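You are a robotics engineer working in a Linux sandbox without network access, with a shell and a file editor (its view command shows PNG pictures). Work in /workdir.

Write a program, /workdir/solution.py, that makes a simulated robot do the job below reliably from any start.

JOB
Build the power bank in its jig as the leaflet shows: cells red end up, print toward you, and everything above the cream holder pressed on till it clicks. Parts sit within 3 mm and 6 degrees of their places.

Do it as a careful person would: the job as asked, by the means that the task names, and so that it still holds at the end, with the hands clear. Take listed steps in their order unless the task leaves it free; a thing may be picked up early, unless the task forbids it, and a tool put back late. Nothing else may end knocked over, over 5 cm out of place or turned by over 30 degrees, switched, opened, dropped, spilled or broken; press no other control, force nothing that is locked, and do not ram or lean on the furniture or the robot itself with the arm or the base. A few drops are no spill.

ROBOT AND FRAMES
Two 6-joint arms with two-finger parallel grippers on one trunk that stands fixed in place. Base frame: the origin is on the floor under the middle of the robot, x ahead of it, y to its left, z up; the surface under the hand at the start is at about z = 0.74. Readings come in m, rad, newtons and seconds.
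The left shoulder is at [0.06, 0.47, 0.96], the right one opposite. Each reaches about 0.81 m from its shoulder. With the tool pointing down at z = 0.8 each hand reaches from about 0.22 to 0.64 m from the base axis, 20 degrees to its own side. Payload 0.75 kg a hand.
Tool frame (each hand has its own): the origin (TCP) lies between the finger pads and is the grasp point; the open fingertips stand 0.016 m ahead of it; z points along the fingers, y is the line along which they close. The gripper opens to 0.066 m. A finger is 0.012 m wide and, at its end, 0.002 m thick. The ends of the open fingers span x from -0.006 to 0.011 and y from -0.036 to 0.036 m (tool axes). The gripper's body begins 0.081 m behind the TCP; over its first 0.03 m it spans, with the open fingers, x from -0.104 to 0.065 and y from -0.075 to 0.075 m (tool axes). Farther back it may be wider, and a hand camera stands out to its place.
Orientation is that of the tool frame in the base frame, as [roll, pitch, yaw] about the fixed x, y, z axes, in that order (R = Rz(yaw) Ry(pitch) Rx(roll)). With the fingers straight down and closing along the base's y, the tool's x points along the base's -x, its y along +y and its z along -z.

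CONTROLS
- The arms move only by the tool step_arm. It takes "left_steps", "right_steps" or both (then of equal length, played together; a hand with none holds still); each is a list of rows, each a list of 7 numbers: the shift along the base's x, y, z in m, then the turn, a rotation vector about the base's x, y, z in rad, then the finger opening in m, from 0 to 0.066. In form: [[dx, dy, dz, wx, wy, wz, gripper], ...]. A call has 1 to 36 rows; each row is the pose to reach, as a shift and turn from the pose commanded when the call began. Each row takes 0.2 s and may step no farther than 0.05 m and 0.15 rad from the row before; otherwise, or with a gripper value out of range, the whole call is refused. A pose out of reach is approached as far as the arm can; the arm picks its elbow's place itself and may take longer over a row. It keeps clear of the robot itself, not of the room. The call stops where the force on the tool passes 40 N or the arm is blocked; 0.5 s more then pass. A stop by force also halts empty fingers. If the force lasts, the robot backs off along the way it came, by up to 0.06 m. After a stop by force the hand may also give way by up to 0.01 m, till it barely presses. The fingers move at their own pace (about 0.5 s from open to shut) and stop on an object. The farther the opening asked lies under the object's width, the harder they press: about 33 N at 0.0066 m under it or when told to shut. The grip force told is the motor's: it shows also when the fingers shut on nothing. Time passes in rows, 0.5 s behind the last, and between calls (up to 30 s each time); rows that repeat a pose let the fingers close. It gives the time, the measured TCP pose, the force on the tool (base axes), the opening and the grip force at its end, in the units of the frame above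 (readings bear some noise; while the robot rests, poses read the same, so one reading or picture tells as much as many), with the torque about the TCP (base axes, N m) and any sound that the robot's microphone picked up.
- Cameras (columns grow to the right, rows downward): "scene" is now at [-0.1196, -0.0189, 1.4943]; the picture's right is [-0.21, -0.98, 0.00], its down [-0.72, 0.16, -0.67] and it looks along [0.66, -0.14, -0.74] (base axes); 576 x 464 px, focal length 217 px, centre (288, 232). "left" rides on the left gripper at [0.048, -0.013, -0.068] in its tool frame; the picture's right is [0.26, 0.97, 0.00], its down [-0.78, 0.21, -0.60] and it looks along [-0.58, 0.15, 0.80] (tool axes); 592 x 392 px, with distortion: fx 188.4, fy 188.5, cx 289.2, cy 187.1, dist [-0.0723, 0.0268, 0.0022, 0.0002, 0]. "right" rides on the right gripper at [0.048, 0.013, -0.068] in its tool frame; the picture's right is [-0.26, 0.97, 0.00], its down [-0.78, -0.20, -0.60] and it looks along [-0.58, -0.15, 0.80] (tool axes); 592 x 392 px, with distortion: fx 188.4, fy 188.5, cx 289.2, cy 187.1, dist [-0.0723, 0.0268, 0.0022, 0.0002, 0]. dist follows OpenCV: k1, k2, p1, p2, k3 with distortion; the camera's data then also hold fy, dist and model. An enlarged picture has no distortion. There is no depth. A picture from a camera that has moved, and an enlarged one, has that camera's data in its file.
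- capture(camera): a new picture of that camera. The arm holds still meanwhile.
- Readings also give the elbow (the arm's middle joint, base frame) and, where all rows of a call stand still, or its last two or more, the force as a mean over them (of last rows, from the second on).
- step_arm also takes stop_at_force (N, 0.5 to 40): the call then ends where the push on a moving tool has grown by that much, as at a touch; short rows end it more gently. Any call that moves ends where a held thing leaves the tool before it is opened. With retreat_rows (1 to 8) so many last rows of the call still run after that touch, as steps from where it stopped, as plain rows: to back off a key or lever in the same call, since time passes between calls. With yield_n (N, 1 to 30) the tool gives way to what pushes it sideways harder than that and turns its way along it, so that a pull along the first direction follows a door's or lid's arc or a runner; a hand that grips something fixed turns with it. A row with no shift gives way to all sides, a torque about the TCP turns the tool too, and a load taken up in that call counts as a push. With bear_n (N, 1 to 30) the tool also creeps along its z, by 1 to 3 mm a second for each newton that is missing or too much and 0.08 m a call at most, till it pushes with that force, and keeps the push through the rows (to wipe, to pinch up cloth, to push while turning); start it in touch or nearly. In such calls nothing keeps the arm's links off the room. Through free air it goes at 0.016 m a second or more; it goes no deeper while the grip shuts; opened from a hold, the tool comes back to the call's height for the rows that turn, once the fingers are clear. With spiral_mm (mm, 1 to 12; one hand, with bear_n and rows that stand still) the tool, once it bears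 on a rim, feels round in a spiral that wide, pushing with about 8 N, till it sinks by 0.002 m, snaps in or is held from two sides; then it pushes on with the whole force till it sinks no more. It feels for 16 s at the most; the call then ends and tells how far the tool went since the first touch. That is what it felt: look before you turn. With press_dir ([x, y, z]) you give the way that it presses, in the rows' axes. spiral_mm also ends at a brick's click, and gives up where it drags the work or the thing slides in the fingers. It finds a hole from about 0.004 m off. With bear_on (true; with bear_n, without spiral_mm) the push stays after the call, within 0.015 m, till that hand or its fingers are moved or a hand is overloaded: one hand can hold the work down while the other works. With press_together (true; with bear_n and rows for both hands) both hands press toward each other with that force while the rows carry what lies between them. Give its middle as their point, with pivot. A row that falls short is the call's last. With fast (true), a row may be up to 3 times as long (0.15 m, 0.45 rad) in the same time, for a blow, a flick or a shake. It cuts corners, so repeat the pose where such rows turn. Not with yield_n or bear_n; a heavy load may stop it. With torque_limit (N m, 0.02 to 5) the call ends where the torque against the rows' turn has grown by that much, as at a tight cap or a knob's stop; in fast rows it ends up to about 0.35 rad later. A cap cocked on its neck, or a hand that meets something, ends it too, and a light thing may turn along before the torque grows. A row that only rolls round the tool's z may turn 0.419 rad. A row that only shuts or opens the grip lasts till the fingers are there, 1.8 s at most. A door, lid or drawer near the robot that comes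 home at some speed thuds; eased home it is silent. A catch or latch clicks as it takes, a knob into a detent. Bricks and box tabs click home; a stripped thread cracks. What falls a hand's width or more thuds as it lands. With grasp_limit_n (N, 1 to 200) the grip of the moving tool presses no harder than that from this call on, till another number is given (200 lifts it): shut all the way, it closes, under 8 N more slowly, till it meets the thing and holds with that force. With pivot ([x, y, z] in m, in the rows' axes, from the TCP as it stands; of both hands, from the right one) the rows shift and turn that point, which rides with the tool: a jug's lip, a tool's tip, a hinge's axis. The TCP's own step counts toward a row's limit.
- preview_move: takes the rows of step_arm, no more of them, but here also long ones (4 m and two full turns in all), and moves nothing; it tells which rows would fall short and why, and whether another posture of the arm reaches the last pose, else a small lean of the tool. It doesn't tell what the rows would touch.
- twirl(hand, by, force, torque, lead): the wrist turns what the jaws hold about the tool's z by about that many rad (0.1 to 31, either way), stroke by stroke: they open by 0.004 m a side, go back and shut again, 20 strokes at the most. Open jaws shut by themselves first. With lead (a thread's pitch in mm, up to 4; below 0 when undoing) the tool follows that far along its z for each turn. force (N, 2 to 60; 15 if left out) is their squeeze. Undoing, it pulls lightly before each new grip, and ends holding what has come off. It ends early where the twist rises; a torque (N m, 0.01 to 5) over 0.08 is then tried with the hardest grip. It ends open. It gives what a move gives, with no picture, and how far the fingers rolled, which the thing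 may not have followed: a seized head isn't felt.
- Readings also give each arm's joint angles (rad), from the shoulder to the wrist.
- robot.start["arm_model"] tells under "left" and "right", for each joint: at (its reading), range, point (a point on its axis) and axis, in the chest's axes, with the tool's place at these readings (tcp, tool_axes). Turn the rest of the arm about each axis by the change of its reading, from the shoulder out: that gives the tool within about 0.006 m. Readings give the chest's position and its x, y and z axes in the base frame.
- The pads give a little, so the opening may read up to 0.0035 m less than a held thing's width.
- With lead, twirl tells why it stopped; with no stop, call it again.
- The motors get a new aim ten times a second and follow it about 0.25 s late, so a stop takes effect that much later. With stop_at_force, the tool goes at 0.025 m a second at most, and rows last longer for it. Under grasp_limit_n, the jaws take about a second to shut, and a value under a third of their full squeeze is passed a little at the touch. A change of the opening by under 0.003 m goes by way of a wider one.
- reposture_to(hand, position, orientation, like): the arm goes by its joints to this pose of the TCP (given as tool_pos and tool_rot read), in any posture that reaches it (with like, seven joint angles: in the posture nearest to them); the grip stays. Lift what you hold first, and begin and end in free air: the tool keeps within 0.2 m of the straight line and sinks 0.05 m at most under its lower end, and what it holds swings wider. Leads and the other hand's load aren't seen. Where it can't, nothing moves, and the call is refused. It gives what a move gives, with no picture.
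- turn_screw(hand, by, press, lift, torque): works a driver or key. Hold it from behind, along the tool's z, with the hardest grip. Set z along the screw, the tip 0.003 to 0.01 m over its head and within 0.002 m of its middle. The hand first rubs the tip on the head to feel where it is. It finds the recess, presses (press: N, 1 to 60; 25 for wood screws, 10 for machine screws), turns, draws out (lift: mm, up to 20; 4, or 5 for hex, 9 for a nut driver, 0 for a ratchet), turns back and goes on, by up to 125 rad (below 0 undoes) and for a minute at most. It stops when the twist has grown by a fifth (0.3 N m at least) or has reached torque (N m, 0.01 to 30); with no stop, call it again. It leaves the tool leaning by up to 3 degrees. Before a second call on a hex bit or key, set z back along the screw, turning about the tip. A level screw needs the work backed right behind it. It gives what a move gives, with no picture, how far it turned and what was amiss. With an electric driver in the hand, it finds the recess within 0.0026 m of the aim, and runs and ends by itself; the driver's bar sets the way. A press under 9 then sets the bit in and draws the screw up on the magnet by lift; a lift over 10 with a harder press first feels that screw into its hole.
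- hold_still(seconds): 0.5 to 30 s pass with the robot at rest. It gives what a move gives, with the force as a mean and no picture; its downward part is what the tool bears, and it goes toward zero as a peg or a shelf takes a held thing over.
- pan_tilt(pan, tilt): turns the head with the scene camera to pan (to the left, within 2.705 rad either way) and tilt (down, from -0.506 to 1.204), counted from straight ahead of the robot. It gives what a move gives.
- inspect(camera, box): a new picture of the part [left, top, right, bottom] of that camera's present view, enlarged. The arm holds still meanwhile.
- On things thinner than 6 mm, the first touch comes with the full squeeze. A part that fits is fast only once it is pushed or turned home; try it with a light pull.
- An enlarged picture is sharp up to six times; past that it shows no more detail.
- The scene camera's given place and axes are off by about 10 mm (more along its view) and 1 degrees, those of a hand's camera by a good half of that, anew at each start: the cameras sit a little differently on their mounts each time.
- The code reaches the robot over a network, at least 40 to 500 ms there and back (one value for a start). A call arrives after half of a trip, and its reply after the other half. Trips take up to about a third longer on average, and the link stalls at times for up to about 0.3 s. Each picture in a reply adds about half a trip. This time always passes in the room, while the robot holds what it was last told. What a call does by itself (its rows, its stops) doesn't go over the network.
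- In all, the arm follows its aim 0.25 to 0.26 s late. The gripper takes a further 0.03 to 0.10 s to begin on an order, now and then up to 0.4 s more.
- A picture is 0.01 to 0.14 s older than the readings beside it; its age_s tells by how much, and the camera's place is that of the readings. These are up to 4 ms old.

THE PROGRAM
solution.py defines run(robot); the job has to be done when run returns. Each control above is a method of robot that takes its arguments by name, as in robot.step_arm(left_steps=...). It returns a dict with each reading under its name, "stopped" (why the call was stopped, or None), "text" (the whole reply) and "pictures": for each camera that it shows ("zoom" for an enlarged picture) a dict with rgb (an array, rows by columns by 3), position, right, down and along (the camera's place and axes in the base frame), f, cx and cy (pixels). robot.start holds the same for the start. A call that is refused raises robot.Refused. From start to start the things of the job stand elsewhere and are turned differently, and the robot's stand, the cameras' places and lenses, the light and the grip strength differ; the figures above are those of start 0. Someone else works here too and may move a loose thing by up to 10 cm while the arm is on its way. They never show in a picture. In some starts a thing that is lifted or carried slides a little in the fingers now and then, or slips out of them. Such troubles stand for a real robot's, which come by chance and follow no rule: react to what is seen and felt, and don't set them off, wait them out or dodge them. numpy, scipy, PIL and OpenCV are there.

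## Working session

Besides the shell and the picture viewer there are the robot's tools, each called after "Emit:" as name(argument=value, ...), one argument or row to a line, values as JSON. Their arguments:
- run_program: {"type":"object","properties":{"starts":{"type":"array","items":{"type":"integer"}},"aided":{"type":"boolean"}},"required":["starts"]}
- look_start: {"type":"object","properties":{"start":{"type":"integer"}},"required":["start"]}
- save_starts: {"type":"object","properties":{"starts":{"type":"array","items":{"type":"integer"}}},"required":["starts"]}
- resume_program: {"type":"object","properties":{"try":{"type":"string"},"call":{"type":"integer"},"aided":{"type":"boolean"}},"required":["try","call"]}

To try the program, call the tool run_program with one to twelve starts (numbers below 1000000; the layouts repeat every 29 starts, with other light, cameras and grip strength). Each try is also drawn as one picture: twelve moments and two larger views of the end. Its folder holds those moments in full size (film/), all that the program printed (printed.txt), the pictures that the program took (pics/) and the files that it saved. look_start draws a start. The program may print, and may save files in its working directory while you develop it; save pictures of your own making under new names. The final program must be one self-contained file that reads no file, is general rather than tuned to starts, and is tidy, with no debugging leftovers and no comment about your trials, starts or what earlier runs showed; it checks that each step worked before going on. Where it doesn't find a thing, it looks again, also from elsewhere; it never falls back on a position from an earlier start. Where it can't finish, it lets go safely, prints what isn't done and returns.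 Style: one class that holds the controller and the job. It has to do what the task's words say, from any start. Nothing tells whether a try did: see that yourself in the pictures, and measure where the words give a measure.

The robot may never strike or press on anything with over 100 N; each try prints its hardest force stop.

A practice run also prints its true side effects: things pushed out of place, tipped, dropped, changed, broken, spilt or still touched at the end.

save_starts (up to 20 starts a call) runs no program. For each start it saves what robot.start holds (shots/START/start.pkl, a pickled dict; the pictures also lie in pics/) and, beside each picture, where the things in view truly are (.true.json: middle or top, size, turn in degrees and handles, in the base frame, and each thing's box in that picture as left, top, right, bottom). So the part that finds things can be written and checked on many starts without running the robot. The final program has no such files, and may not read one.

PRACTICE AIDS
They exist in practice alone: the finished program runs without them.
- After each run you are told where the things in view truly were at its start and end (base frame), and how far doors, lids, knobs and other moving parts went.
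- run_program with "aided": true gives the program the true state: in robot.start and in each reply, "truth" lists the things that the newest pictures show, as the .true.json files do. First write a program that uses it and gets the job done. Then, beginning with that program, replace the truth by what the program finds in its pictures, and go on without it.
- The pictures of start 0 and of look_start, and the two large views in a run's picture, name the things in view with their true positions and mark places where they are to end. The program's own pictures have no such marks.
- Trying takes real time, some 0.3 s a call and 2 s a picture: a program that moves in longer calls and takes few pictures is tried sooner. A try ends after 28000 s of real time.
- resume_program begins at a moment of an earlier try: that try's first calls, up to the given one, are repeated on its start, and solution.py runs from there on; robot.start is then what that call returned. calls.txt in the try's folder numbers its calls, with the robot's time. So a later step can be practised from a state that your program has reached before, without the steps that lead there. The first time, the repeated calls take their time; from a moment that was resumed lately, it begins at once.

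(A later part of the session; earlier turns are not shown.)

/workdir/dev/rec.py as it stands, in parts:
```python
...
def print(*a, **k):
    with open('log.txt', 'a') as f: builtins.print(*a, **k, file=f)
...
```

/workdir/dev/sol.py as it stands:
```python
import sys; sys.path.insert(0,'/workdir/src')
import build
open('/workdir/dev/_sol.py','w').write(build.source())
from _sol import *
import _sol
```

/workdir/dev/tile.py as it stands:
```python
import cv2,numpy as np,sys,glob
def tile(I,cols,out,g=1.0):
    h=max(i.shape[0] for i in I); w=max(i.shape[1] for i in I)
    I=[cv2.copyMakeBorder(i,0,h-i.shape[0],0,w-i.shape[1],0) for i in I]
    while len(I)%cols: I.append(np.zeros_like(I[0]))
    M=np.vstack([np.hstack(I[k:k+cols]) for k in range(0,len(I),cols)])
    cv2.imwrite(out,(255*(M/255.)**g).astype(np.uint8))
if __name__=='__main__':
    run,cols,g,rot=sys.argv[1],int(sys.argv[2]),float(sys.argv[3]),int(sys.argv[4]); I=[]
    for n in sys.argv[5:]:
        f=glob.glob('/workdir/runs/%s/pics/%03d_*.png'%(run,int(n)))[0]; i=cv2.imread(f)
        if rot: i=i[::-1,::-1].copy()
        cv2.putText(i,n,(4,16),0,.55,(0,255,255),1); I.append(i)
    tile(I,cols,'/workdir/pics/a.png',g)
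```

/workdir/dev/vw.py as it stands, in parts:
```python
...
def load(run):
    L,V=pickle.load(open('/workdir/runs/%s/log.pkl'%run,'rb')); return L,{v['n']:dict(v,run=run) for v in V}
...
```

```bash
cd /workdir; python3 - <<'E'
import re
p='/workdir/dev/sm.py'
t=open(p).read()
t=t.replace("""r'  pick (\\S+)( \\w)?'""","""r'  start (\\S+)( \\w)?'""")
open(p,'w').write(t)
E
python3 dev/sm.py 038 holder,rail,board,display,shell,lid,button,plug 32,38,42 600
```

```text
32 holder @400 P8.6l rest P5.0r seat3.5 k5 S0.2
32 rail @448 P13.1l pass seat2.2 <snap> k0 S-0.1
32 rail @491 Pinf {blocker shell inf -> 31.2, 0.2} P31.2S [rail was hard to take and has been shoved aside]
32 rail @524 P40.7S [rail was hard to take and has been shoved aside]
32 rail @552 P25.4r pass [there is no free way for left arm]
32 rail @587 P18.6l pass seat10.5 k1 s1.1 S1.6 p:ra <snap> S0.3
32 board @647 P8.8r pass pass seat1.0 k2 s1.3 S1.3 p:bo <snap> S0.3
32 display @733 P14.3r seat15.0 k2 s2.1 S1.3 p:di <snap> S0.5
32 shell @778 P1.8r seat1.8 k48 s28.2 k9 s-0.0 S0.4 p:sh <snap> S-0.9
32 lid @828 P5.6r seat3.8 k2 s1.9 S0.8 p:li <snap> S0.0
32 button @878 P6.9r seat7.8 k4 S3.6 p:bu S1.5 p:bu <snap> S0.3
32 plug @944 P4.6r seat4.1 <snap> j-0.2 S0.4
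32 plug @980 P12.0r pass pass seat2.7 <snap> j0.8 S0.7
32 plug @1047 P29.6r pass pass pass pass seat25.1 <pop> j5.1 [way leads out of reach] <pop>
32 plug @1167 p:pl p:pl p:li STOP p:li S0.0? S0.0? [plug is not in its seat]
32 plug @1251 p:pl p:li STOP p:li S0.0? S0.0? [plug is not in its seat]
32 plug @1316 P9.5r <snap> <pop> [fingers missed plug]
32 plug @1342 P16.5r <snap> [fingers missed plug]
32 plug @1369 S0.0?
32 plug @1375 P32.1r <pop,snap> pass <pop> STOP [right arm was stopped] <snap,pop>
32 plug @1405 p:pl p:li STOP p:li S0.0? S-4.6 [plug is not in its seat]
32 plug @1473 [plug is not where it was]
32 plug @1481 P5.1r seat3.4 j13.2 j12.9 j12.7 STOP [right arm was stopped]
32 plug @1616 P10.0r pass pass seat2.0 j5.3 j5.2 j5.4 j4.2 j3.6 j3.8 [plug does not enter its seat]
32 plug @1817 P2.9r seat2.4 j6.5 j6.9 j7.1 j6.4 j6.5 j6.4 [plug does not enter its seat]
38 holder @378 P13.6l seat12.3 k6 S-0.2
38 rail @412 P12.2l pass [there is no free way for right arm]
38 rail @440 P12.2r pass seat3.6 <snap> k-1 S0.6
38 rail @484 P23.2l pass pass pass pass pass pass pass [rail does not get into a fit grasp]
38 rail @630 P20.7r pass seat14.5 k2 s2.4 S1.7 p:ra <snap> S0.5
38 board @687 P8.9l pass pass seat1.0 k4 s4.5 k1 s0.9 S1.3 p:bo <snap> S0.4
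38 display @771 P44.0l pass rest P35.4l seat33.0 k4 k5 k5 k5 k6 k6 k6 k6 k5 k5 k6 k5 [display does not enter its seat]
38 display @894 P35.4l seat31.4 k5 k6 k5 k5 k5 k5 k5 k6 k6 k5 k5 k5 [display does not enter its seat]
38 display @991 P36.0l seat24.9 k5 k6 k6 k5 k5 k5 k5 k6 k5 k5 k5 k5 [display does not enter its seat]
38 display @1078 P35.6l seat35.9 k5 k5 k6 k5 k5 k5 k6 k6 k5 k5 k5 k5 [display does not enter its seat]
38 display @1165 P37.9l seat28.6 k5 k5 k5 k6 k5 k5 k5 k5 k5 k5 k5 k5 [display does not enter its seat]
38 display @1258 P37.0l seat27.5 k5 k6 k5 k5 k5 k5 k5 k5 k5 k5 k5 k5 [display does not enter its seat]
38 display @1343 P35.8l seat26.6 k5 k5 k5 k6 k5 k5 k6 k5 k6 k5 k6 k6 [display does not enter its seat]
38 display @1438 P37.6l rest P37.9l rest P37.7l rest P39.1l rest [display does not get into a fit grasp]
38 display @1508 P37.0l rest P39.5r rest P38.9r rest P39.4l seat27.0 k5 k4 k6 k5 k6 k5 k5 k6 k5 k5 k5 k5 [display does not enter its seat]
38 display @1645 P39.8l rest P39.9r rest P38.5l rest P39.1r rest [display does not get into a fit grasp]
42 holder @437 P8.8l rest P5.2r [holder is not where it was]
42 holder @471 P11.0S [holder was hard to take and has been shoved aside]
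42 holder @493 [holder is not where it was]
42 holder @503 [no holder is to be seen]
42 holder @602 [no holder is to be seen]
42 holder @698 [no holder is to be seen]
42 holder @793 [no holder is to be seen]
42 holder @886 [no holder is to be seen]
42 holder @979 [no holder is to be seen]
42 holder @1074 [no holder is to be seen]
```

```bash
cd /workdir; python3 dev/sm.py 038 lid,button,plug 29,44,45,34,36,41 400; ls runs/038_start29 | grep -v '^v0\|^v1\|^state' ; ls runs/038_start29/film; cat runs/038_start44/printed.txt | tail -5; cat dev/lk.py dev/vw.py
```

```text
29 lid @927 P3.7r seat3.1 k2 s1.9 S1.1 p:li <snap> S2.1
29 button @985 P8.7r [fingers missed button]
29 button @1005 P19.0r [fingers missed button]
29 button @1024 P28.7r [fingers missed button]
29 button @1042 P15.7S [button was hard to take and has been shoved aside]
29 button @1062 P19.6r seat4.2 k4 s4.4 S0.9 p:bu <snap> S-1.1
29 plug @1110 P4.5r seat4.2 j-0.1 S0.6 p:pl <snap> S0.5
29 plug @1173 P11.0r pass pass seat3.1 <snap> j0.7 S2.2
29 plug @1252 P26.9S [plug was hard to take and has been shoved aside]
29 plug @1275 P24.3l pass seat19.6 j2.8 S3.4 p:pl S1.9 p:pl S1.6 p:pl <pop> <snap,snap> S0.6
34 lid @780 P9.2r rest P5.6r seat5.0 k2 s1.8 S1.0 p:li <snap> S0.4
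34 button @852 P6.9r rest P6.7r seat5.6 k4 s4.5 S3.7 p:bu <snap> S0.3
34 plug @912 P3.5r seat1.3 <snap> j-0.6 S1.3
34 plug @955 P6.7r [plug is not where it was]
34 plug @969 P21.7r pass pass seat1.7 <snap> j-0.2 S0.3
34 plug @1042 P30.0r seat28.3 <snap> j1.9 S1.3
36 lid @952 P5.4r seat4.8 k2 s2.3 S0.9 p:li <snap> S0.2
36 button @1001 P6.3r seat3.7 k2 S3.2 p:bu S1.5 p:bu S1.4 p:bu <snap> S0.4
36 plug @1087 P2.9r seat0.9 j0.4 <pop> [something came loose under plug] <snap>
36 plug @1142 P5.3r seat10.7 j2.8 S2.2 p:pl <snap> S1.1
36 plug @1198 P5.7r seat1.6 <snap> j2.0 S0.4
36 plug @1240 P19.2r seat22.3 j2.7 S2.4 p:pl <snap> S0.9
41 lid @800 P9.2r rest P5.9r seat5.0 k2 s2.8 k3 k3 k6 k2 s2.3 S1.0 p:li <snap> S0.1
41 button @897 P27.4r rest P14.5r rest P13.9r seat7.2 k5 s5.2 S1.6 p:bu <snap> S0.2
41 plug @980 P2.5r seat2.3 <snap> j1.2 S1.4
41 plug @1019 P7.2r seat5.4 <snap> j1.1 S0.8
41 plug @1061 P22.6r seat19.2 <snap> j0.1 <pop> S1.3 p:pl <snap>
44 lid @946 P9.3r rest P6.2r seat5.9 k1 s0.8 S0.6 p:li <snap> S1.6
44 button @1028 P7.2r seat10.2 k6 s6.1 S3.5 p:bu <snap> S-1.0
44 plug @1077 P4.5r seat1.1 j-0.2 S-0.7 p:pl <snap> S0.8
44 plug @1139 P12.2r pass pass seat7.4 <snap> j0.3 S0.7
44 plug @1216 P29.1r pass pass seat23.0 j0.1 <pop> S0.3 p:pl <snap> <snap>
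45 lid @878 P12.0r pass pass seat0.8 k1 s1.6 S0.2 p:li <snap> S0.6
45 button @967 P6.9r seat4.8 k4 s4.0 S3.6 p:bu <snap> S-0.8
45 plug @1018 P2.5r seat3.1 j3.7 <pop> j-0.6 S0.1
45 plug @1075 p:pl <snap> <snap> P9.5r seat9.7 <pop> j1.2 S-0.2
45 plug @1139 p:pl <snap> p:pl p:li p:li p:pl <snap> P35.9r seat18.9 j0.2 <pop> S1.0 p:pl <snap,snap>
calls.txt
film
film.png
log.pkl
log.txt
pics
printed.txt
solution.py
00_0s.png
01_56s.png
02_117s.png
03_202s.png
04_317s.png
05_484s.png
06_775s.png
07_959s.png
08_1182s.png
09_1452s.png
10_1789s.png
11_2172s.png
ce:48 ce:53 ce:59 ce:35 ce:64 ce:96 ce:67 ce:59 ho:57 ra:29 ra:60 bo:88 di:80 sh!:38 sh:67 li:82 bu:49 pl:62 pl:77 pl:81 owed 0 left 0
calls 1318 pics 317 real 1819 s cpu 168
"""lk.py run cols scale n n n : views with the believed things drawn in"""
from vw import *
import os
run,cols,sc=sys.argv[1],int(sys.argv[2]),float(sys.argv[3]); L,V=load(run); ims=[]; ns=sorted(V)
for a in sys.argv[4:]:
    plain=a.endswith('p'); n=int(a.rstrip('p')); n=min(ns,key=lambda k:abs(k-n)); p=view(V[n]); nxt=[k for k in ns if k>n]
    job=job_from('%s/state_%04d.pkl'%(run,n))
    im=draw(p,*([] if plain else [(t.part.shape,t.pose) for t in job.things]),gamma=.75,scale=sc); cv2.putText(im,'%d %s'%(n,V[n]['arm']),(4,16),0,.55,(0,255,255),1); ims.append(im)
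tile(ims,cols,'/workdir/pics/a.png')
from sol import *
import pickle
from tile import tile
np.set_printoptions(linewidth=220,suppress=True,precision=2)
KIND={p.name:p for p in PARTS}
def load(run):
    L,V=pickle.load(open('/workdir/runs/%s/log.pkl'%run,'rb')); return L,{v['n']:dict(v,run=run) for v in V}
def view(v):
    rgb=cv2.imread('/workdir/runs/%s/v%04d.png'%(v['run'],v['n']))[...,::-1]; m=v['pose']
    p=picture(dict(rgb=rgb,f=v['f'],cx=v['centre'][0],cy=v['centre'][1],right=m[:3,0],down=m[:3,1],along=m[:3,2],position=m[:3,3])); p.blockers=v['blockers']; return p
def draw(pic,*bodies,gamma=1.0,scale=1):
    im=(255*(pic.rgb[...,::-1]/255.)**gamma).astype(np.uint8); im=cv2.resize(im,None,fx=scale,fy=scale,interpolation=cv2.INTER_CUBIC)
    cols=[(0,255,255),(255,0,255),(0,255,0),(255,255,0),(0,128,255)]
    for k,(b,m) in enumerate(bodies):
        o=outline(b,m,pic)
        for p,n in zip(o.pixels,o.normals):
            t=np.array([n[1],-n[0]])*1.5; p=(p+.5)*scale-.5
            cv2.line(im,tuple(((p-t)*16).astype(int)),tuple(((p+t)*16).astype(int)),cols[k%5],1,cv2.LINE_AA,4)
    return im
def job_from(path):
    job=PowerBankBuilder.__new__(PowerBankBuilder); job.__dict__.update(pickle.load(open('/workdir/runs/'+path,'rb')))
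    for t in job.things: t.part=KIND[t.part]
    return job
def full_view(run,V,n):
    """a stored picture as look() gave it, and the job at that time"""
    job=job_from('%s/state_%04d.pkl'%(run,n)); p=view(V[n]); arm=next((a for a in job.arms if a.name==V[n]['arm']),None)
    p.hands=[b for a in job.arms for b in job.arm_solids(a)[:1 if a is arm else 3]]; p.name=V[n]['arm'] or 'scene'; p.n=n
    return p,job
```

```bash
cd /workdir/dev; cat > /tmp/a.py <<'E'
from vw import *
for k in (29,44,45,34,36,41,40,43,46):
    L,V=load('038_start%d'%k)
    last=None; out=[]
    for e in L:
        for t in e.get('truth',[]) or []:
            if 'lid' in t['name']:
                p=t.get('middle') or t.get('top')
                s=(tuple(np.round(p,3)),)
                if s!=last and p[2]>.83 and abs(p[0]-.622)<.01: out.append((e['n'],s))
                last=s
    print(k,[(n,[int(round(x*1e3)) for x in s[0]]) for n,s in out][-8:])
print([t for t in L[-1]['truth']])
E
./py /tmp/a.py
```

```text
Traceback (most recent call last):
  File "/tmp/a.py", line 9, in <module>
    s=(tuple(np.round(p,3)),)
             ~~~~~~~~^^^^^
TypeError: unsupported operand type(s) for *: 'NoneType' and 'float'
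```

```bash
cd /workdir; grep -n "== lid" -A75 runs/038_start44/log.txt | tail -52 | cut -c1-200
```

```text
596-   993 stack left 0.79/182 [-1.4  0.3 -0. ] [-1.  1. -7.] sd [0.6 0.2 0.4] [2. 3. 2.]
597-   993   thing 0.63/105 [ 0.9 -0.3  0.4] [-0. -2.  4.] sd [0.4 0.2 0.3] [5. 4. 3.]
598-   peck 998 [0. 0.] 1.1 [-1.7 -0.6  8.3] [1.1 0.1 1. ] [-7. -6.  5.] [9.7, 8.7, -2.3]
599-   sunk [ 1.4 -0.1  0.8] [ 8. -2. -0.] [11.9, 11.3, -2.0]
600-   1002 stack right 0.00/0 [0. 0. 0.] [0. 0. 0.] sd [1.3 1.3 1.2] [5. 5. 5.]
601-   1002   thing 0.67/215 [-0.3  0.1  0.3] [-22.   2.  -4.] sd [0.6 0.6 1.1] [7. 6. 5.]
602-   seated 0.67 [ -0.3   0.1   0.6 -22.    1.9  -3.6]
603-   1007 stack right 0.62/68 [-1.5  2.2 -0.3] [-7.  3. -1.] sd [0.3 0.3 0.6] [3. 4. 4.]
604-   press lid [-4. -9. 95.] tilt 33 roll 0
605-  SOUND 1014 heard snap
606-   alight 1019 0.7 [-0.2  0.8  2.6] [-0.3  0.4  2.5]
607-    F 3.0 [ 0.7 -1.1  0.1] [-6.4, -5.5, 3.9]
608-    F 6.0 [ 0.7 -1.1  0. ] [-7.2, -5.5, 6.1]
609-    F 9.0 [ 0.9 -1.3 -0.1] [7.5, 4.5, 11.7]
610-    F 12.0 [ 1.1 -1.5  0. ] [13.6, 8.9, 13.1]
611-    F 15.0 [ 1.2 -1.6 -0. ] [-4.5, -3.7, 15.2]
612-    F 18.0 [ 1.5 -2.1 -0. ] [-4.7, -4.5, 17.1]
613-   1028 stack right 0.68/89 [ 0.7 -0.7  0.1] [-0. -2.  4.] sd [0.2 0.2 0.3] [2. 4. 3.]
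614-   1028   thing 0.66/260 [ 0.3 -0.6  1.6] [-7.  2. -7.] sd [0.2 0.3 0.3] [5. 5. 5.]
615-   seated 0.66 [ 0.3 -0.6  1.6 -6.5  2.3 -6.9]
616-== button [42.  0. 85.] call 1028 real 1468 owed 0 try 0
617-   examined button 1.71 [ -0.2  -0.2  -0.1 -25.4   3.6  26.5] tilt 1
618-   vote button 0 0 1036
619-  chart [ 6.9 10.2]
620-  start 7.2 right [-0.5   -0.866  8.268] 0.01
621-   1039 far 0.88/17 [ 0.9 -0.  -1. ] [-25.  -1.  -0.] sd [0.3 0.4 1.7] [24. 24. 40.]
622-   1041 near 0.84/17 [ 0.2 -0.2  0.4] [-2.  1.  0.] sd [0.2 0.2 1.3] [17. 15. 40.]
623-   1042 at  [ 0.2 -0.4 -0.1] [-2. -2. -3.] 
624-   opening 8.7 for 10.0
625-   1045 in hand 0.84/15 [ 0.1 -0.  -0.5] [-8.  2. -1.] sd [0.5 0.7 1. ] [53. 44. 32.]
626-   vote button 0 0 1045
627-  move right seat 10.2
628-   lowest 0.005 [-1.4 -1.3 -1.6 -1.3 -1.3 -1.3 -0.7 -0.1  0.6]
629-   1049 stack right 0.74/85 [ 0.7 -1.1  0.6] [0. 1. 2.] sd [0.4 0.5 0.3] [5. 5. 2.]
630-   1049   thing 0.76/13 [ 0.3 -0.1  0.1] [ 0.  1. -0.] sd [0.3 0.3 0.7] [15. 15. 15.]
631-   vote button 0 0 1049
632-   peck 1052 [0. 0.] 0.6 [-1.9  0.3 15.4] [1.  0.2 5.9] [-17. -14.   0.] [12.1, 7.5, 0.6]
633-   sunk [1.2 0.2 6.1] [ 3.  1. -3.] [13.6, 9.4, -1.2]
634-   1056 stack right 0.75/119 [ 0.1 -0.4  0.1] [0. 1. 3.] sd [0.4 0.5 0.3] [5. 4. 2.]
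635-   1056   thing 0.98/14 [-0.   0.4  0.5] [-11.   2.   0.] sd [0.4 0.4 1.5] [26. 25. 30.]
636-   vote button 0 0 1056
637-   seated 0.98 [ -0.    0.4   3.5 -10.6   2.2   0. ]
638-   1061 stack right 0.69/113 [-0.3  2.4  1.8] [-7. -2. -1.] sd [0.2 0.4 0.2] [2. 3. 3.]
639-   press button [ 42.   1. 103.] tilt 57 roll 0
640-   alight 1068 0.8 [-0.6  0.8  4. ] [-0.3  0.9  0.9]
641-    F 1.0 [-0.7 -0.3 -2.1] [-3.0, -3.1, 2.2]
642-    F 2.0 [-0.4 -0.9 -3. ] [-4.0, -2.3, 3.3]
643-    F 3.0 [ 0.1 -1.  -3.1] [-6.1, -4.3, 5.5]
644-    F 4.0 [-0.3 -1.4 -3.3] [-4.5, -3.9, 7.2]
645-    F 5.0 [-0.4 -1.4 -3.3] [-2.1, -1.8, 8.4]
646-  SOUND 1074 heard snap
647-    F 6.0 [-0.8 -2.1 -4.3] [-0.4, 1.0, 7.8]
```

```bash
cd /workdir/dev; cat > /tmp/a.py <<'E'
from vw import *
L,V=load('038_start44')
print([t for t in L[-1]['truth']][:16])
for k in (29,44,45,34,36,41,40,43,46):
    L,V=load('038_start%d'%k)
    last=None; out=[]
    for e in L:
        for t in e.get('truth',[]) or []:
            if 'lid' in t['name']:
                p=[v for kk,v in t.items() if isinstance(v,list) and len(v)==3][0]
                s=(tuple(np.round(p,3)),)
                if s!=last and p[2]>.83 and abs(p[0]-.622)<.01: out.append((e['n'],s))
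                last=s
    print(k,[(n,[int(round(x*1e3)) for x in s[0]]) for n,s in out][-8:])
E
./py /tmp/a.py | cut -c1-2500
```

```text
[{'name': 'teal battery cell', 'centre': [0.644, -0.104, 0.784], 'size': [0.018, 0.018, 0.065], 'yaw': -29.0, 'tilt': 0, 'foot_top_z': [0.752, 0.817]}, {'name': 'teal battery cell', 'centre': [0.6, -0.025, 0.784], 'size': [0.018, 0.018, 0.065], 'yaw': -177.0, 'tilt': 0, 'foot_top_z': [0.752, 0.817]}, {'name': 'teal battery cell', 'centre': [0.644, -0.078, 0.784], 'size': [0.018, 0.018, 0.065], 'yaw': -32.0, 'tilt': 0, 'foot_top_z': [0.752, 0.817]}, {'name': 'teal battery cell', 'centre': [0.644, -0.026, 0.784], 'size': [0.018, 0.018, 0.065], 'yaw': 126.0, 'tilt': 0, 'foot_top_z': [0.752, 0.817]}, {'name': 'teal battery cell', 'centre': [0.6, -0.052, 0.784], 'size': [0.018, 0.018, 0.065], 'yaw': 74.0, 'tilt': 0, 'foot_top_z': [0.752, 0.817]}, {'name': 'teal battery cell', 'centre': [0.6, -0.078, 0.784], 'size': [0.018, 0.018, 0.065], 'yaw': -54.0, 'tilt': 0, 'foot_top_z': [0.752, 0.817]}, {'name': 'teal battery cell', 'centre': [0.644, -0.052, 0.784], 'size': [0.018, 0.018, 0.065], 'yaw': -36.0, 'tilt': 0, 'foot_top_z': [0.752, 0.817]}, {'name': 'teal battery cell', 'centre': [0.6, -0.104, 0.784], 'size': [0.018, 0.018, 0.065], 'yaw': -119.0, 'tilt': 0, 'foot_top_z': [0.752, 0.817]}, {'name': 'cream cell holder', 'centre': [0.622, -0.065, 0.812], 'size': [0.114, 0.066, 0.017], 'yaw': 89.0, 'tilt': 0, 'foot_top_z': [0.804, 0.821]}, {'name': 'red contact rail', 'centre': [0.6, -0.065, 0.816], 'size': [0.1, 0.012, 0.021], 'yaw': 89.0, 'tilt': 0, 'foot_top_z': [0.805, 0.826]}, {'name': 'red contact rail', 'centre': [0.644, -0.065, 0.816], 'size': [0.1, 0.012, 0.021], 'yaw': 89.0, 'tilt': 0, 'foot_top_z': [0.805, 0.826]}, {'name': 'green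 charge board', 'centre': [0.622, -0.065, 0.827], 'size': [0.096, 0.027, 0.025], 'yaw': -91.0, 'tilt': 0, 'foot_top_z': [0.814, 0.839]}, {'name': 'white charge display', 'centre': [0.622, -0.089, 0.832], 'size': [0.02, 0.018, 0.016], 'yaw': -91.0, 'tilt': 0, 'foot_top_z': [0.824, 0.839]}, {'name': 'grey case shell', 'centre': [0.622, -0.065, 0.796], 'size': [0.124, 0.076, 0.088], 'yaw': -90.0, 'tilt': 0, 'foot_top_z': [0.752, 0.84]}, {'name': 'black case lid', 'centre': [0.622, -0.065, 0.847], 'size': [0.124, 0.076, 0.022], 'yaw': -90.0, 'tilt': 0, 'foot_top_z': [0.836, 0.858]}, {'name': 'orange button cap', 'centre': [0.622, -0.106, 0.841], 'size': [0.01, 0.01, 0.014], 'yaw': 41.0, 'tilt': 0, 'foot_top_z': [0.834, 0.848]}]
29 [(1151, [622, -66, 847]), (1154, [622, -65, 847]), (1337, [622, -66, 847]), (1381, [621, -66, 847]), (1383, [622, -66, 847]), (1404, [621, -66, 847]), (1406, [621, -66, 846]), (1407, [622, -66, 847])]
44 [(1013, [624, -64, 847]), (1014, [624, -65, 847]), (1020, [623, -65, 847]), (1025, [622, -65, 847]), (1052, [623, -65, 847]), (1109, [622, -65, 847]), (1111, [623, -65, 847]), (1115, [622, -65, 847])]
45 [(1059, [621, -66, 847]), (1062, [622, -66, 847]), (1069, [621, -66, 847]), (1070, [622, -66, 847]), (1125, [623, -66, 847]), (1131, [622, -66, 847]), (1196, [622, -66, 846]), (1199, [622, -66, 847])]
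34 [(844, [623, -65, 846]), (845, [623, -64, 846]), (846, [623, -65, 846]), (848, [623, -65, 845]), (950, [622, -65, 845]), (1082, [621, -65, 846]), (1083, [621, -66, 846]), (1084, [622, -66, 845])]
36 [(998, [622, -65, 845]), (1126, [623, -65, 845]), (1131, [621, -65, 846]), (1134, [622, -65, 845]), (1177, [621, -65, 845]), (1178, [622, -65, 845]), (1233, [623, -65, 845]), (1235, [622, -65, 845])]
41 [(893, [622, -66, 846]), (894, [622, -66, 845]), (895, [623, -66, 845]), (919, [622, -66, 845]), (1011, [621, -66, 846]), (1012, [621, -66, 845]), (1015, [621, -66, 846]), (1016, [621, -66, 845])]
40 [(988, [623, -65, 856]), (989, [624, -64, 847]), (992, [624, -65, 847]), (1003, [624, -64, 847]), (1005, [624, -65, 846]), (1008, [623, -65, 846]), (1009, [623, -65, 845]), (1176, [622, -65, 845])]
43 [(1222, [622, -65, 846]), (1223, [623, -65, 845]), (1224, [622, -65, 845]), (1225, [622, -66, 845]), (1429, [622, -66, 846]), (1430, [622, -66, 845]), (1478, [622, -66, 846]), (1479, [622, -66, 845])]
46 [(1165, [623, -65, 845]), (1170, [623, -66, 845]), (1172, [622, -66, 845]), (1214, [623, -66, 845]), (1216, [623, -65, 845]), (1219, [622, -65, 845]), (1221, [622, -66, 845]), (1222, [622, -65, 845])]
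```

```bash
cd /workdir/dev; cat > /tmp/a.py <<'E'
from vw import *
import sys
def hist(run,name,a,b):
    L,V=load(run); last=None
    for e in L:
        if not a<=e['n']<=b: continue
        s=[(tuple(int(round(x*1e3)) for x in t['centre']),int(t['yaw']),t['tilt'],[int(round(x*1e3)) for x in t['foot_top_z']]) for t in e.get('truth',[]) or [] if any(n in t['name'] for n in name) and abs(t['centre'][0]-.622)<.06 and abs(t['centre'][1]+.065)<.1]
        if s!=last or e.get('heard'): print(e['n'],e['call'][:7],s,e.get('heard') or '')
        last=s
if __name__=='__main__': hist(sys.argv[1],sys.argv[2].split(','),int(sys.argv[3]),int(sys.argv[4]))
E
cp /tmp/a.py hist.py; ./py hist.py 038_start44 lid,shell 995 1030;echo; ./py hist.py 038_start45 lid,shell 940 970;echo;  ./py hist.py 038_start29 lid,shell 955 990; echo; ./py hist.py 038_start34 lid,shell 820 855
```

```text
995 step_ar [((624, -64, 796), -90, 0, [752, 840]), ((622, -65, 855), -90, 3, [840, 869])] 
996 step_ar [((624, -64, 796), -90, 0, [752, 840]), ((623, -65, 858), -90, 3, [844, 873])] 
997 step_ar [((624, -64, 796), -90, 0, [752, 840]), ((623, -66, 854), -90, 3, [839, 869])] 
998 step_ar [((624, -64, 796), -90, 0, [752, 840]), ((624, -64, 848), -90, 2, [835, 861])] 
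999 step_ar [((624, -64, 796), -90, 0, [752, 840]), ((624, -64, 848), -90, 2, [835, 860])] 
1000 step_ar [((624, -64, 796), -90, 0, [752, 840]), ((624, -64, 847), -90, 0, [836, 858])] 
1012 step_ar [((624, -64, 796), -90, 0, [752, 840]), ((624, -64, 846), -90, 0, [835, 858])] 
1013 step_ar [((624, -64, 796), -90, 0, [752, 840]), ((624, -64, 847), -90, 0, [836, 858])] 
1014 step_ar [((624, -64, 796), -90, 0, [752, 840]), ((624, -65, 847), -90, 0, [836, 858])] snap
1020 step_ar [((624, -64, 796), -90, 0, [752, 840]), ((623, -65, 847), -90, 0, [836, 858])] 
1021 step_ar [((624, -64, 796), -90, 0, [752, 840]), ((623, -65, 847), -90, 0, [835, 858])] 
1023 step_ar [((623, -64, 796), -90, 0, [752, 840]), ((623, -65, 847), -90, 0, [835, 858])] 
1025 step_ar [((623, -65, 796), -90, 0, [752, 840]), ((622, -65, 847), -90, 0, [835, 858])] 
1026 step_ar [((623, -65, 796), -90, 0, [752, 840]), ((622, -65, 847), -90, 0, [836, 858])] 

940 step_ar [((624, -65, 796), -90, 0, [752, 840]), ((624, -65, 847), -90, 0, [836, 858])] 
941 step_ar [((624, -65, 796), -90, 0, [752, 840]), ((623, -65, 847), -90, 0, [836, 858])] 
949 step_ar [((624, -65, 796), -90, 0, [752, 840]), ((624, -65, 847), -90, 0, [836, 858])] 
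950 step_ar [((624, -65, 796), -90, 0, [752, 840]), ((623, -65, 847), -90, 0, [836, 858])] 
954 step_ar [((624, -65, 796), -90, 0, [752, 840]), ((624, -65, 846), -90, 0, [835, 858])] 
955 step_ar [((624, -65, 796), -90, 0, [752, 840]), ((624, -65, 847), -90, 0, [836, 858])] 
956 step_ar [((624, -65, 796), -90, 0, [752, 840]), ((624, -65, 847), -90, 0, [835, 858])] snap
957 step_ar [((624, -65, 796), -90, 0, [752, 840]), ((624, -65, 847), -90, 0, [836, 858])] 
960 step_ar [((624, -65, 796), -90, 0, [752, 840]), ((624, -65, 847), -90, 0, [835, 858])] 
962 step_ar [((623, -65, 796), -90, 0, [752, 840]), ((623, -65, 847), -90, 0, [835, 858])] 
963 step_ar [((623, -65, 796), -90, 0, [752, 840]), ((623, -66, 847), -90, 0, [835, 858])] 
964 step_ar [((623, -66, 796), -90, 0, [752, 840]), ((623, -66, 847), -90, 0, [835, 858])] 
965 step_ar [((623, -66, 796), -90, 0, [752, 840]), ((623, -66, 847), -90, 0, [836, 858])] 

955 step_ar [((624, -65, 796), -90, 0, [752, 840]), ((623, -65, 855), -90, 2, [842, 868])] 
957 step_ar [((624, -65, 796), -90, 0, [752, 840]), ((623, -65, 852), -90, 2, [839, 866])] 
958 step_ar [((624, -64, 796), -90, 0, [752, 840]), ((624, -64, 847), -90, 0, [835, 858])] 
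959 step_ar [((624, -64, 796), -90, 0, [752, 840]), ((624, -64, 847), -90, 0, [836, 858])] 
969 step_ar [((624, -64, 796), -90, 0, [752, 840]), ((624, -64, 846), -90, 0, [835, 858])] 
970 step_ar [((624, -64, 796), -90, 0, [752, 840]), ((624, -65, 847), -90, 0, [836, 858])] snap
977 step_ar [((624, -64, 796), -90, 0, [752, 840]), ((624, -65, 847), -90, 0, [835, 858])] 
978 step_ar [((624, -64, 796), -90, 0, [752, 840]), ((623, -65, 847), -90, 0, [835, 858])] 
980 step_ar [((623, -65, 796), -90, 0, [752, 840]), ((623, -65, 847), -90, 0, [835, 858])] 
981 step_ar [((623, -65, 796), -90, 0, [752, 840]), ((623, -65, 846), -90, 0, [835, 858])] 
983 step_ar [((623, -65, 796), -90, 0, [752, 840]), ((623, -65, 847), -90, 0, [836, 858])] 

820 repostu [((624, -64, 796), -90, 0, [752, 840]), ((635, -10, 904), -69, 21, [873, 936])] 
821 repostu [((624, -64, 796), -90, 0, [752, 840]), ((624, -64, 876), -90, 2, [862, 889])] 
822 step_ar [((624, -64, 796), -90, 0, [752, 840]), ((624, -66, 862), -90, 2, [848, 876])] 
823 repostu [((624, -64, 796), -90, 0, [752, 840]), ((624, -66, 861), -90, 2, [847, 875])] 
827 step_ar [((624, -64, 796), -90, 0, [752, 840]), ((622, -67, 856), -90, 2, [842, 869])] 
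828 step_ar [((624, -64, 796), -90, 0, [752, 840]), ((622, -66, 853), -90, 2, [840, 867])] 
829 step_ar [((624, -64, 796), -90, 0, [752, 840]), ((622, -65, 855), -90, 2, [842, 869])] 
830 step_ar [((624, -64, 796), -90, 0, [752, 840]), ((623, -64, 848), -90, 2, [836, 860])] 
831 step_ar [((624, -64, 796), -90, 0, [752, 840]), ((623, -64, 848), -90, 2, [835, 860])] 
832 step_ar [((624, -64, 796), -90, 0, [752, 840]), ((624, -64, 847), -90, 0, [836, 858])] 
844 step_ar [((624, -64, 796), -90, 0, [752, 840]), ((623, -65, 846), -90, 0, [835, 858])] 
845 step_ar [((624, -64, 796), -90, 0, [752, 840]), ((623, -64, 846), -90, 0, [835, 857])] 
846 step_ar [((624, -64, 796), -90, 0, [752, 840]), ((623, -65, 846), -90, 0, [835, 857])] 
847 step_ar [((623, -64, 796), -90, 0, [752, 840]), ((623, -65, 846), -90, 0, [835, 857])] 
848 step_ar [((623, -65, 796), -90, 0, [752, 840]), ((623, -65, 845), -90, 0, [834, 856])] snap
```

```bash
cd /workdir/dev; for k in 29 44 45 34 36 41 40 43 46 32; do echo "--- $k"; awk '/^== lid/{f=1} /^== button/{f=0} f' ../runs/038_start$k/log.txt | grep -E "press|SOUND|alight|F [0-9]|seated" | cut -c1-70 | tr '\n' '|' | sed 's/  */ /g' | cut -c1-800; echo; done; python3 sm.py 038 shell 29,44,45,34,36
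```

```text
--- 29
 seated 0.77 [ -0.1 0.1 1.1 -18.3 1.4 -2.7]| press lid [-4. -9. 96.] tilt 33 roll 0| SOUND 970 heard snap| alight 976 0.5 [-0.4 0.6 3.3] [-2.1 2. 2.6]| F 3.0 [-0.3 0.2 -0.4] [8.4, 5.4, 8.6]| F 6.0 [ 0.1 -0.5 -0.4] [-5.3, -4.3, 8.0]| F 9.0 [ 0.2 -0.7 -0.5] [-1.9, -1.2, 11.8]| F 12.0 [ 0.4 -2.6 -0.7] [1.4, -0.1, 14.7]| F 15.0 [ 0.4 -3.9 -0.9] [9.8, 7.3, 20.0]| F 18.0 [ 0.4 -4.9 -1.2] [0.0, -0.4, 22.7]| seated 0.70 [ 0.3 -0.6 2.1 -0.3 -1.5 -4.6]|

--- 44
 seated 0.67 [ -0.3 0.1 0.6 -22. 1.9 -3.6]| press lid [-4. -9. 95.] tilt 33 roll 0| SOUND 1014 heard snap| alight 1019 0.7 [-0.2 0.8 2.6] [-0.3 0.4 2.5]| F 3.0 [ 0.7 -1.1 0.1] [-6.4, -5.5, 3.9]| F 6.0 [ 0.7 -1.1 0. ] [-7.2, -5.5, 6.1]| F 9.0 [ 0.9 -1.3 -0.1] [7.5, 4.5, 11.7]| F 12.0 [ 1.1 -1.5 0. ] [13.6, 8.9, 13.1]| F 15.0 [ 1.2 -1.6 -0. ] [-4.5, -3.7, 15.2]| F 18.0 [ 1.5 -2.1 -0. ] [-4.7, -4.5, 17.1]| seated 0.66 [ 0.3 -0.6 1.6 -6.5 2.3 -6.9]|

--- 45
 seated 0.71 [ 0.3 -0.1 0.2 7.4 5.6 2.1]| press lid [-4. -9. 95.] tilt 33 roll 0| SOUND 956 heard snap| alight 958 1.0 [0.2 1. 3.8] [0.9 0.3 3.5]| F 3.0 [-0. 0. -0.2] [-9.0, -6.2, 5.9]| F 6.0 [ 0. 0.1 -0.4] [2.9, 2.2, 9.8]| F 9.0 [ 0.1 0. -0.5] [3.7, 2.8, 12.1]| F 12.0 [ 0.3 -0.2 -0.4] [3.7, 3.4, 13.8]| F 15.0 [ 0.6 -0.7 -0.4] [-2.4, -1.2, 14.6]| F 18.0 [ 0.8 -1.1 -0.5] [-4.8, -1.8, 17.5]| seated 0.68 [-1.2 0.2 0.6 -8.8 3.2 -4.9]|

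--- 34
 seated 0.68 [ -0.1 -0. 1. -20. 11.8 7.2]| press lid [-4. -9. 96.] tilt 33 roll 0| alight 843 0.8 [0.1 0.5 5. ] [-1.3 2.6 2.3]| F 3.0 [ 0.6 -0.7 -0.2] [-8.4, -7.3, 4.5]| F 6.0 [ 0.5 -0.4 -0.3] [-4.6, -3.4, 8.3]| F 9.0 [ 0.9 -0.6 -0.3] [-4.9, -2.7, 10.4]| F 12.0 [ 1. -0.8 -0.4] [0.2, 1.4, 14.5]| SOUND 848 heard snap| F 15.0 [ 1.6 -1.2 -1.2] [-0.9, 0.8, 15.0]| F 18.0 [ 2. -1.4 -1.4] [9.4, 8.8, 19.4]| seated 0.66 [ 0.3 -0.4 0.4 -5. 0.4 -3.7]|

--- 36
 seated 0.74 [-0.1 -0.6 0.9 1. -0.9 -3.7]| press lid [ -4. -10. 96.] tilt 33 roll 0| alight 992 0.8 [0. 0.9 4.3] [0.2 0.3 1.7]| F 3.0 [-0.3 0.5 -0.6] [8.1, 5.5, 9.3]| F 6.0 [ 0. -0. -0.7] [0.1, -0.8, 10.0]| F 9.0 [ 0.6 -0.4 -0.9] [-1.0, -1.8, 12.0]| F 12.0 [ 0.7 -0.7 -1.1] [4.1, 2.1, 13.6]| SOUND 997 heard snap| F 15.0 [ 0.7 -1.2 -1.9] [10.6, 7.1, 15.8]| F 18.0 [ 1. -1.5 -2.2] [6.0, 2.4, 17.6]| seated 0.70 [ -0. -0.4 0.2 -10. -2.2 -4.2]|

--- 41
 seated 0.78 [ 0.1 -0.1 1. -10.7 5.2 2.2]| press lid [-4. -9. 96.] tilt 33 roll 0| alight 888 0.9 [-0.2 0.9 5.1] [-0.9 2.2 1.5]| F 3.0 [ 0.6 -0.6 -0.2] [3.5, 1.8, 5.2]| F 6.0 [ 0.8 -0.6 -0.4] [-2.7, -2.6, 7.9]| F 9.0 [ 1. -0.9 -0.4] [-4.3, -3.7, 9.5]| F 12.0 [ 1.3 -1.2 -0.4] [-2.4, -1.6, 12.1]| F 15.0 [ 1.7 -1.7 -0.4] [14.1, 9.5, 16.2]| SOUND 894 heard snap| F 18.0 [ 1.9 -1.8 -1.4] [-0.4, 0.3, 16.2]| seated 0.75 [ 0.1 -0.2 0.1 -3.4 1.7 -1.2]|

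--- 40
 seated 0.79 [ -0.2 -0.1 0.6 -10.2 4.9 6.5]| press lid [-4. -9. 95.] tilt 41 roll 0| alight 1004 0.9 [0.2 0.4 2.3] [-0.8 2.2 2.2]| F 3.0 [ 0.4 -0.2 -0.3] [-9.7, -6.1, 5.6]| F 6.0 [ 0.5 -0.4 -0.1] [-7.0, -5.1, 8.2]| F 9.0 [ 0.7 -0.5 -0.3] [-4.6, -2.2, 10.2]| F 12.0 [ 0.9 -0.8 -0.7] [0.5, 1.2, 14.7]| SOUND 1009 heard snap| F 15.0 [ 1.2 -1.2 -1.5] [3.0, 3.1, 15.2]| F 18.0 [ 1.5 -1.4 -1.6] [7.1, 6.3, 19.6]| seated 0.73 [-0.3 -0.1 -0.6 -3.8 0.2 -3.1]|

--- 43
 seated 0.81 [ 0.1 -0. 0.8 -12.1 10.1 4.1]| press lid [-4. -9. 96.] tilt 33 roll 0| alight 1218 1.0 [-0. 0.2 1.8] [-1.1 2.1 1.8]| F 3.0 [ 0.2 -0.1 -0.2] [-0.9, -1.6, 5.9]| F 6.0 [ 0.8 -0.9 -0.4] [-5.6, -4.0, 5.8]| F 9.0 [ 1.1 -1.1 -0.6] [-6.4, -5.6, 11.5]| F 12.0 [ 1.4 -1.1 -0.9] [11.8, 7.7, 14.1]| SOUND 1223 heard snap| F 15.0 [ 1.5 -1.4 -1.5] [7.2, 3.6, 14.1]| F 18.0 [ 1.8 -1.9 -1.6] [1.7, 0.1, 17.9]| seated 0.72 [ 0. -0.2 -0. -6.7 0.2 -0.4]|

--- 46
 seated 0.73 [ -0.3 0.1 1.1 -14.9 10.2 6.8]| press lid [-4. -9. 96.] tilt 33 roll 0| alight 940 0.7 [0.1 0.6 4.2] [-2.5 3.4 1.8]| F 3.0 [ 0.3 0.1 -0.3] [9.2, 6.2, 9.1]| F 6.0 [ 0.9 -0.4 -0.7] [9.9, 8.8, 11.2]| F 9.0 [ 1.1 -3.4 -1. ] [-5.9, -3.3, 12.3]| SOUND 944 heard snap| F 12.0 [ 0.8 -5.1 -2.1] [-5.8, -2.2, 15.9]| F 15.0 [ 0.8 -5.3 -2.3] [-0.5, 1.5, 17.6]| F 18.0 [ 0.9 -7.7 -2.3] [-4.8, -2.0, 21.1]| seated 0.70 [ 0.1 -0.1 1.1 -8.9 -2.2 4.5]|

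--- 32
 seated 0.71 [ -0. -0.2 0.8 -21.1 2.3 -1.1]| press lid [-4. -9. 96.] tilt 33 roll 0| alight 869 0.9 [-0.5 0.1 2. ] [-2. 2.2 1.9]| F 3.0 [ 0.3 -0.2 -0.1] [-4.4, -2.1, 7.0]| F 6.0 [ 0.6 -0.5 -0.3] [-8.4, -5.4, 8.3]| F 9.0 [ 0.7 -0.2 -0.6] [3.3, 3.2, 13.4]| F 12.0 [ 1. -0.5 -0.9] [-4.2, -1.6, 14.3]| SOUND 874 heard snap| F 15.0 [ 1.6 -0.7 -1.4] [15.6, 11.8, 18.3]| F 18.0 [ 2. -1.6 -1.5] [-2.4, -0.7, 16.9]| seated 0.66 [ 0.2 -0.2 0. -6. 1.1 -2.3]|

29 shell @859 P4.9r rest P1.7r seat1.6 k51 s29.7 k9 s0.4 S0.7 p:sh <snap> S-0.7
34 shell @725 P2.0r seat1.8 k52 s32.4 k12 s2.0 S0.2 p:sh <snap> S-1.0
36 shell @907 P1.6r seat1.5 k49 s30.5 k7 s-0.1 S0.3 p:sh <snap> S-0.8
44 shell @841 P5.2r rest P2.0r [shell is not where it was]
44 shell @879 P12.9r seat2.1 k49 s32.1 k11 s1.6 S-0.1 p:sh <snap> S-1.0
45 shell @813 P2.7r seat3.7 k49 s26.4 k6 s3.5 S0.7 p:sh <snap> S-1.1
```

```bash
cd /workdir/dev; awk '/^== plug.*call 1047/{f=1} /^== plug.*call 1251/{f=0} f' ../runs/038_start32/log.txt | grep -v "vote\| far \| near \| at \|opening\|in hand" | cut -c1-150 | head -150
```

```text
== plug [-17.   0.  84.] call 1047 real 1604 owed 0 try 0
   examined plug 1.39 [ -0.7   0.4  -0.    3.3  18.2 -16.7] tilt 3
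  chart [20.9 25.1]
  start 29.6 right [ 0.707 -0.    15.293] 0.009000000000000001
  move right pass 28.5
REFUSED reposture_to it found no way there; nothing moved
REFUSED reposture_to it found no way there; nothing moved
  move left pass 24.2
  move right pass 28.2
  move left pass 24.1
  move right seat 25.1
   lowest 0.002 [-1.5 -1.2 -1.  -0.7 -0.5 -0.2  0.   0.3  0.5]
   1137 stack right 0.66/197 [-0.2 -0.6  0.5] [-4.  5.  0.] sd [0.4 0.3 0.1] [3. 3. 2.]
   1137   thing 0.65/49 [-0.2  0.   0.2] [  6. -16.  -1.] sd [0.7 0.2 0.3] [ 9. 10. 10.]
   1138 stack left 0.62/225 [ 1.1 -0.9 -0.8] [-0. -2.  2.] sd [0.4 0.3 0.2] [3. 2. 2.]
   1138   thing 0.76/58 [0.3 0.  0.2] [-2. -1. -3.] sd [0.3 0.1 0.1] [5. 8. 7.]
   alight 1148 1.1 [-0.3  0.1  4.8] [-1.5  0.2  0.3]
    F 2.0 [ 0.3  0.1 -0.7] [-0.5, 0.1, 7.7]
    F 4.0 [ 0.7  0.3 -2.4] [-5.4, 0.0, 6.6]
    F 6.0 [ 1.1  0.4 -2.7] [1.4, 2.9, 11.4]
    F 8.0 [ 1.3  0.4 -2.9] [10.3, 8.6, 13.2]
    F 10.0 [ 1.5  0.4 -3. ] [3.6, 6.2, 16.1]
    F 12.0 [ 1.6  0.4 -3.1] [-0.8, 5.5, 17.7]
  SOUND 1155 heard pop
   jab 1155 [ 0.4 -0.5  5.1] [ 61. -86.  33.]
   1156 stack right 0.63/159 [-0.  -0.5  0. ] [-1. -0.  3.] sd [0.4 0.3 0.1] [3. 3. 3.]
   1156   thing 0.73/27 [-0.  -0.2 -0.2] [19.  6. -2.] sd [0.5 0.3 0.2] [18. 13. 21.]
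   1157 stack left 0.57/214 [ 0.4 -0.  -0.1] [ 2. -1.  2.] sd [0.4 0.3 0.2] [3. 2. 2.]
   1157   thing 0.69/31 [0.2 0.  0.1] [ -1.   5. -12.] sd [0.3 0.2 0.1] [14. 10. 12.]
Snag: the way leads out of reach.
  SOUND 1160 heard pop
   1164 down  [-0.4 -0.8 -1.9] [-5.  1. -2.] 
== plug [-17.   0.  84.] call 1167 real 1748 owed 3 try 1
   1172 stack right 0.25/115 [-1.9  2.5  1.3] [-1. -2.  1.] sd [0.5 0.7 0.3] [5. 4. 5.]
   press plug [-37.   0. 104.] tilt 41 roll 0
   alight 1175 0.8 [0.2 0.7 4.2] [ 0.9  0.8 -0.8]
    F 1.1 [-0.1 -0.5 -0.1] [-2.0, -1.0, 5.6]
    F 2.3 [-0.  -1.  -0.4] [2.2, 2.5, 5.6]
    F 3.4 [ 0.  -1.  -0.4] [-8.8, -6.0, 7.0]
    F 4.5 [ 0.2 -0.9 -0.5] [-1.4, -0.9, 6.8]
    F 5.6 [ 0.3 -0.7 -0.6] [-1.7, -0.2, 7.8]
    F 6.8 [ 0.3 -0.7 -0.6] [5.7, 5.3, 9.8]
   1187 stack right 0.18/181 [-3.1 -0.8  1.3] [ 1. -1.  1.] sd [0.5 0.6 0.4] [5. 4. 4.]
   press plug [  3.   0. 104.] tilt 33 roll 0
   alight 1191 0.3 [-0.4  0.6  3.7] [-0.2  0.1  0.6]
    F 2.0 [ 0.1 -0.3 -0. ] [-7.0, -5.3, 4.5]
    F 4.0 [ 0.1 -0.1 -0.2] [-0.7, -1.0, 7.4]
    F 6.0 [ 0.2 -0.4 -0.2] [-7.7, -6.8, 8.9]
    F 8.0 [ 0.4 -0.1 -0.4] [12.0, 7.5, 13.6]
    F 10.0 [ 0.5 -0.5 -0.3] [3.8, 2.7, 12.6]
    F 12.0 [ 0.6 -1.2 -0.5] [-1.4, -1.3, 14.5]
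   1204 stack right 0.26/131 [ 0.4 -0.1 -4. ] [ 4. -2. -1.] sd [0.2 0.4 0.4] [4. 4. 4.]
   press lid [-4. -9. 95.] tilt 65 roll 90
   alight 1216 8.5 [ 1.   5.6 15.2] [-0.4  5.3 15.2]
    F 3.0 [-0.  -0.4 -0.2] [-1.2, -3.1, 28.0]
    F 6.0 [-0.  -0.6 -0.6] [-1.4, -5.9, 33.1]
    F 9.0 [ 0.1 -0.6 -0.7] [-0.5, -3.8, 38.1]
   1224 stack right 0.16/156 [1.9 0.9 0.6] [-0.  1. -1.] sd [0.4 0.6 0.3] [5. 4. 4.]
   press lid [  0.  19. 108.] tilt 41 roll 0
   alight 1232 0.6 [-0.4  0.4  2.5] [ 1.5  0.2 -6.7]
    F 3.0 [ 0.8 -1.9 -5.4] [-6.5, -5.1, 2.5]
    F 6.0 [ 1.1 -2.6 -6.2] [-4.0, -2.5, 5.2]
    F 9.0 [ 1.4 -2.5 -6.4] [-6.1, -2.6, 8.1]
    F 12.0 [ 1.6 -2.6 -6.4] [-3.3, -1.6, 10.2]
    F 15.0 [ 1.8 -3.  -6.6] [4.9, 4.1, 14.1]
    F 18.0 [ 2.3 -3.5 -6.8] [4.2, 2.0, 16.8]
   1244 stack right 0.27/184 [ 0.3 -1.7 -1.1] [-2.  1.  0.] sd [0.7 0.3 0.3] [3. 4. 3.]
   1244   thing 0.00/0 [0. 0. 0.] [0. 0. 0.] sd [0.7 0.7 3. ] [30. 30. 30.]
   seated 0.00 [0. 0. 0. 0. 0. 0.]
   1247 stack left 0.13/197 [ 0.4 -0.3  1.8] [ 1. -1.  1.] sd [1.1 0.7 0.6] [5. 5. 4.]
   1247   thing 0.24/68 [-0.   0.2  7.4] [13. -1.  1.] sd [0.7 0.7 1.4] [18. 22. 23.]
   seated 0.24 [0. 0. 0. 0. 0. 0.]
Snag: the plug is not in its seat.
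```

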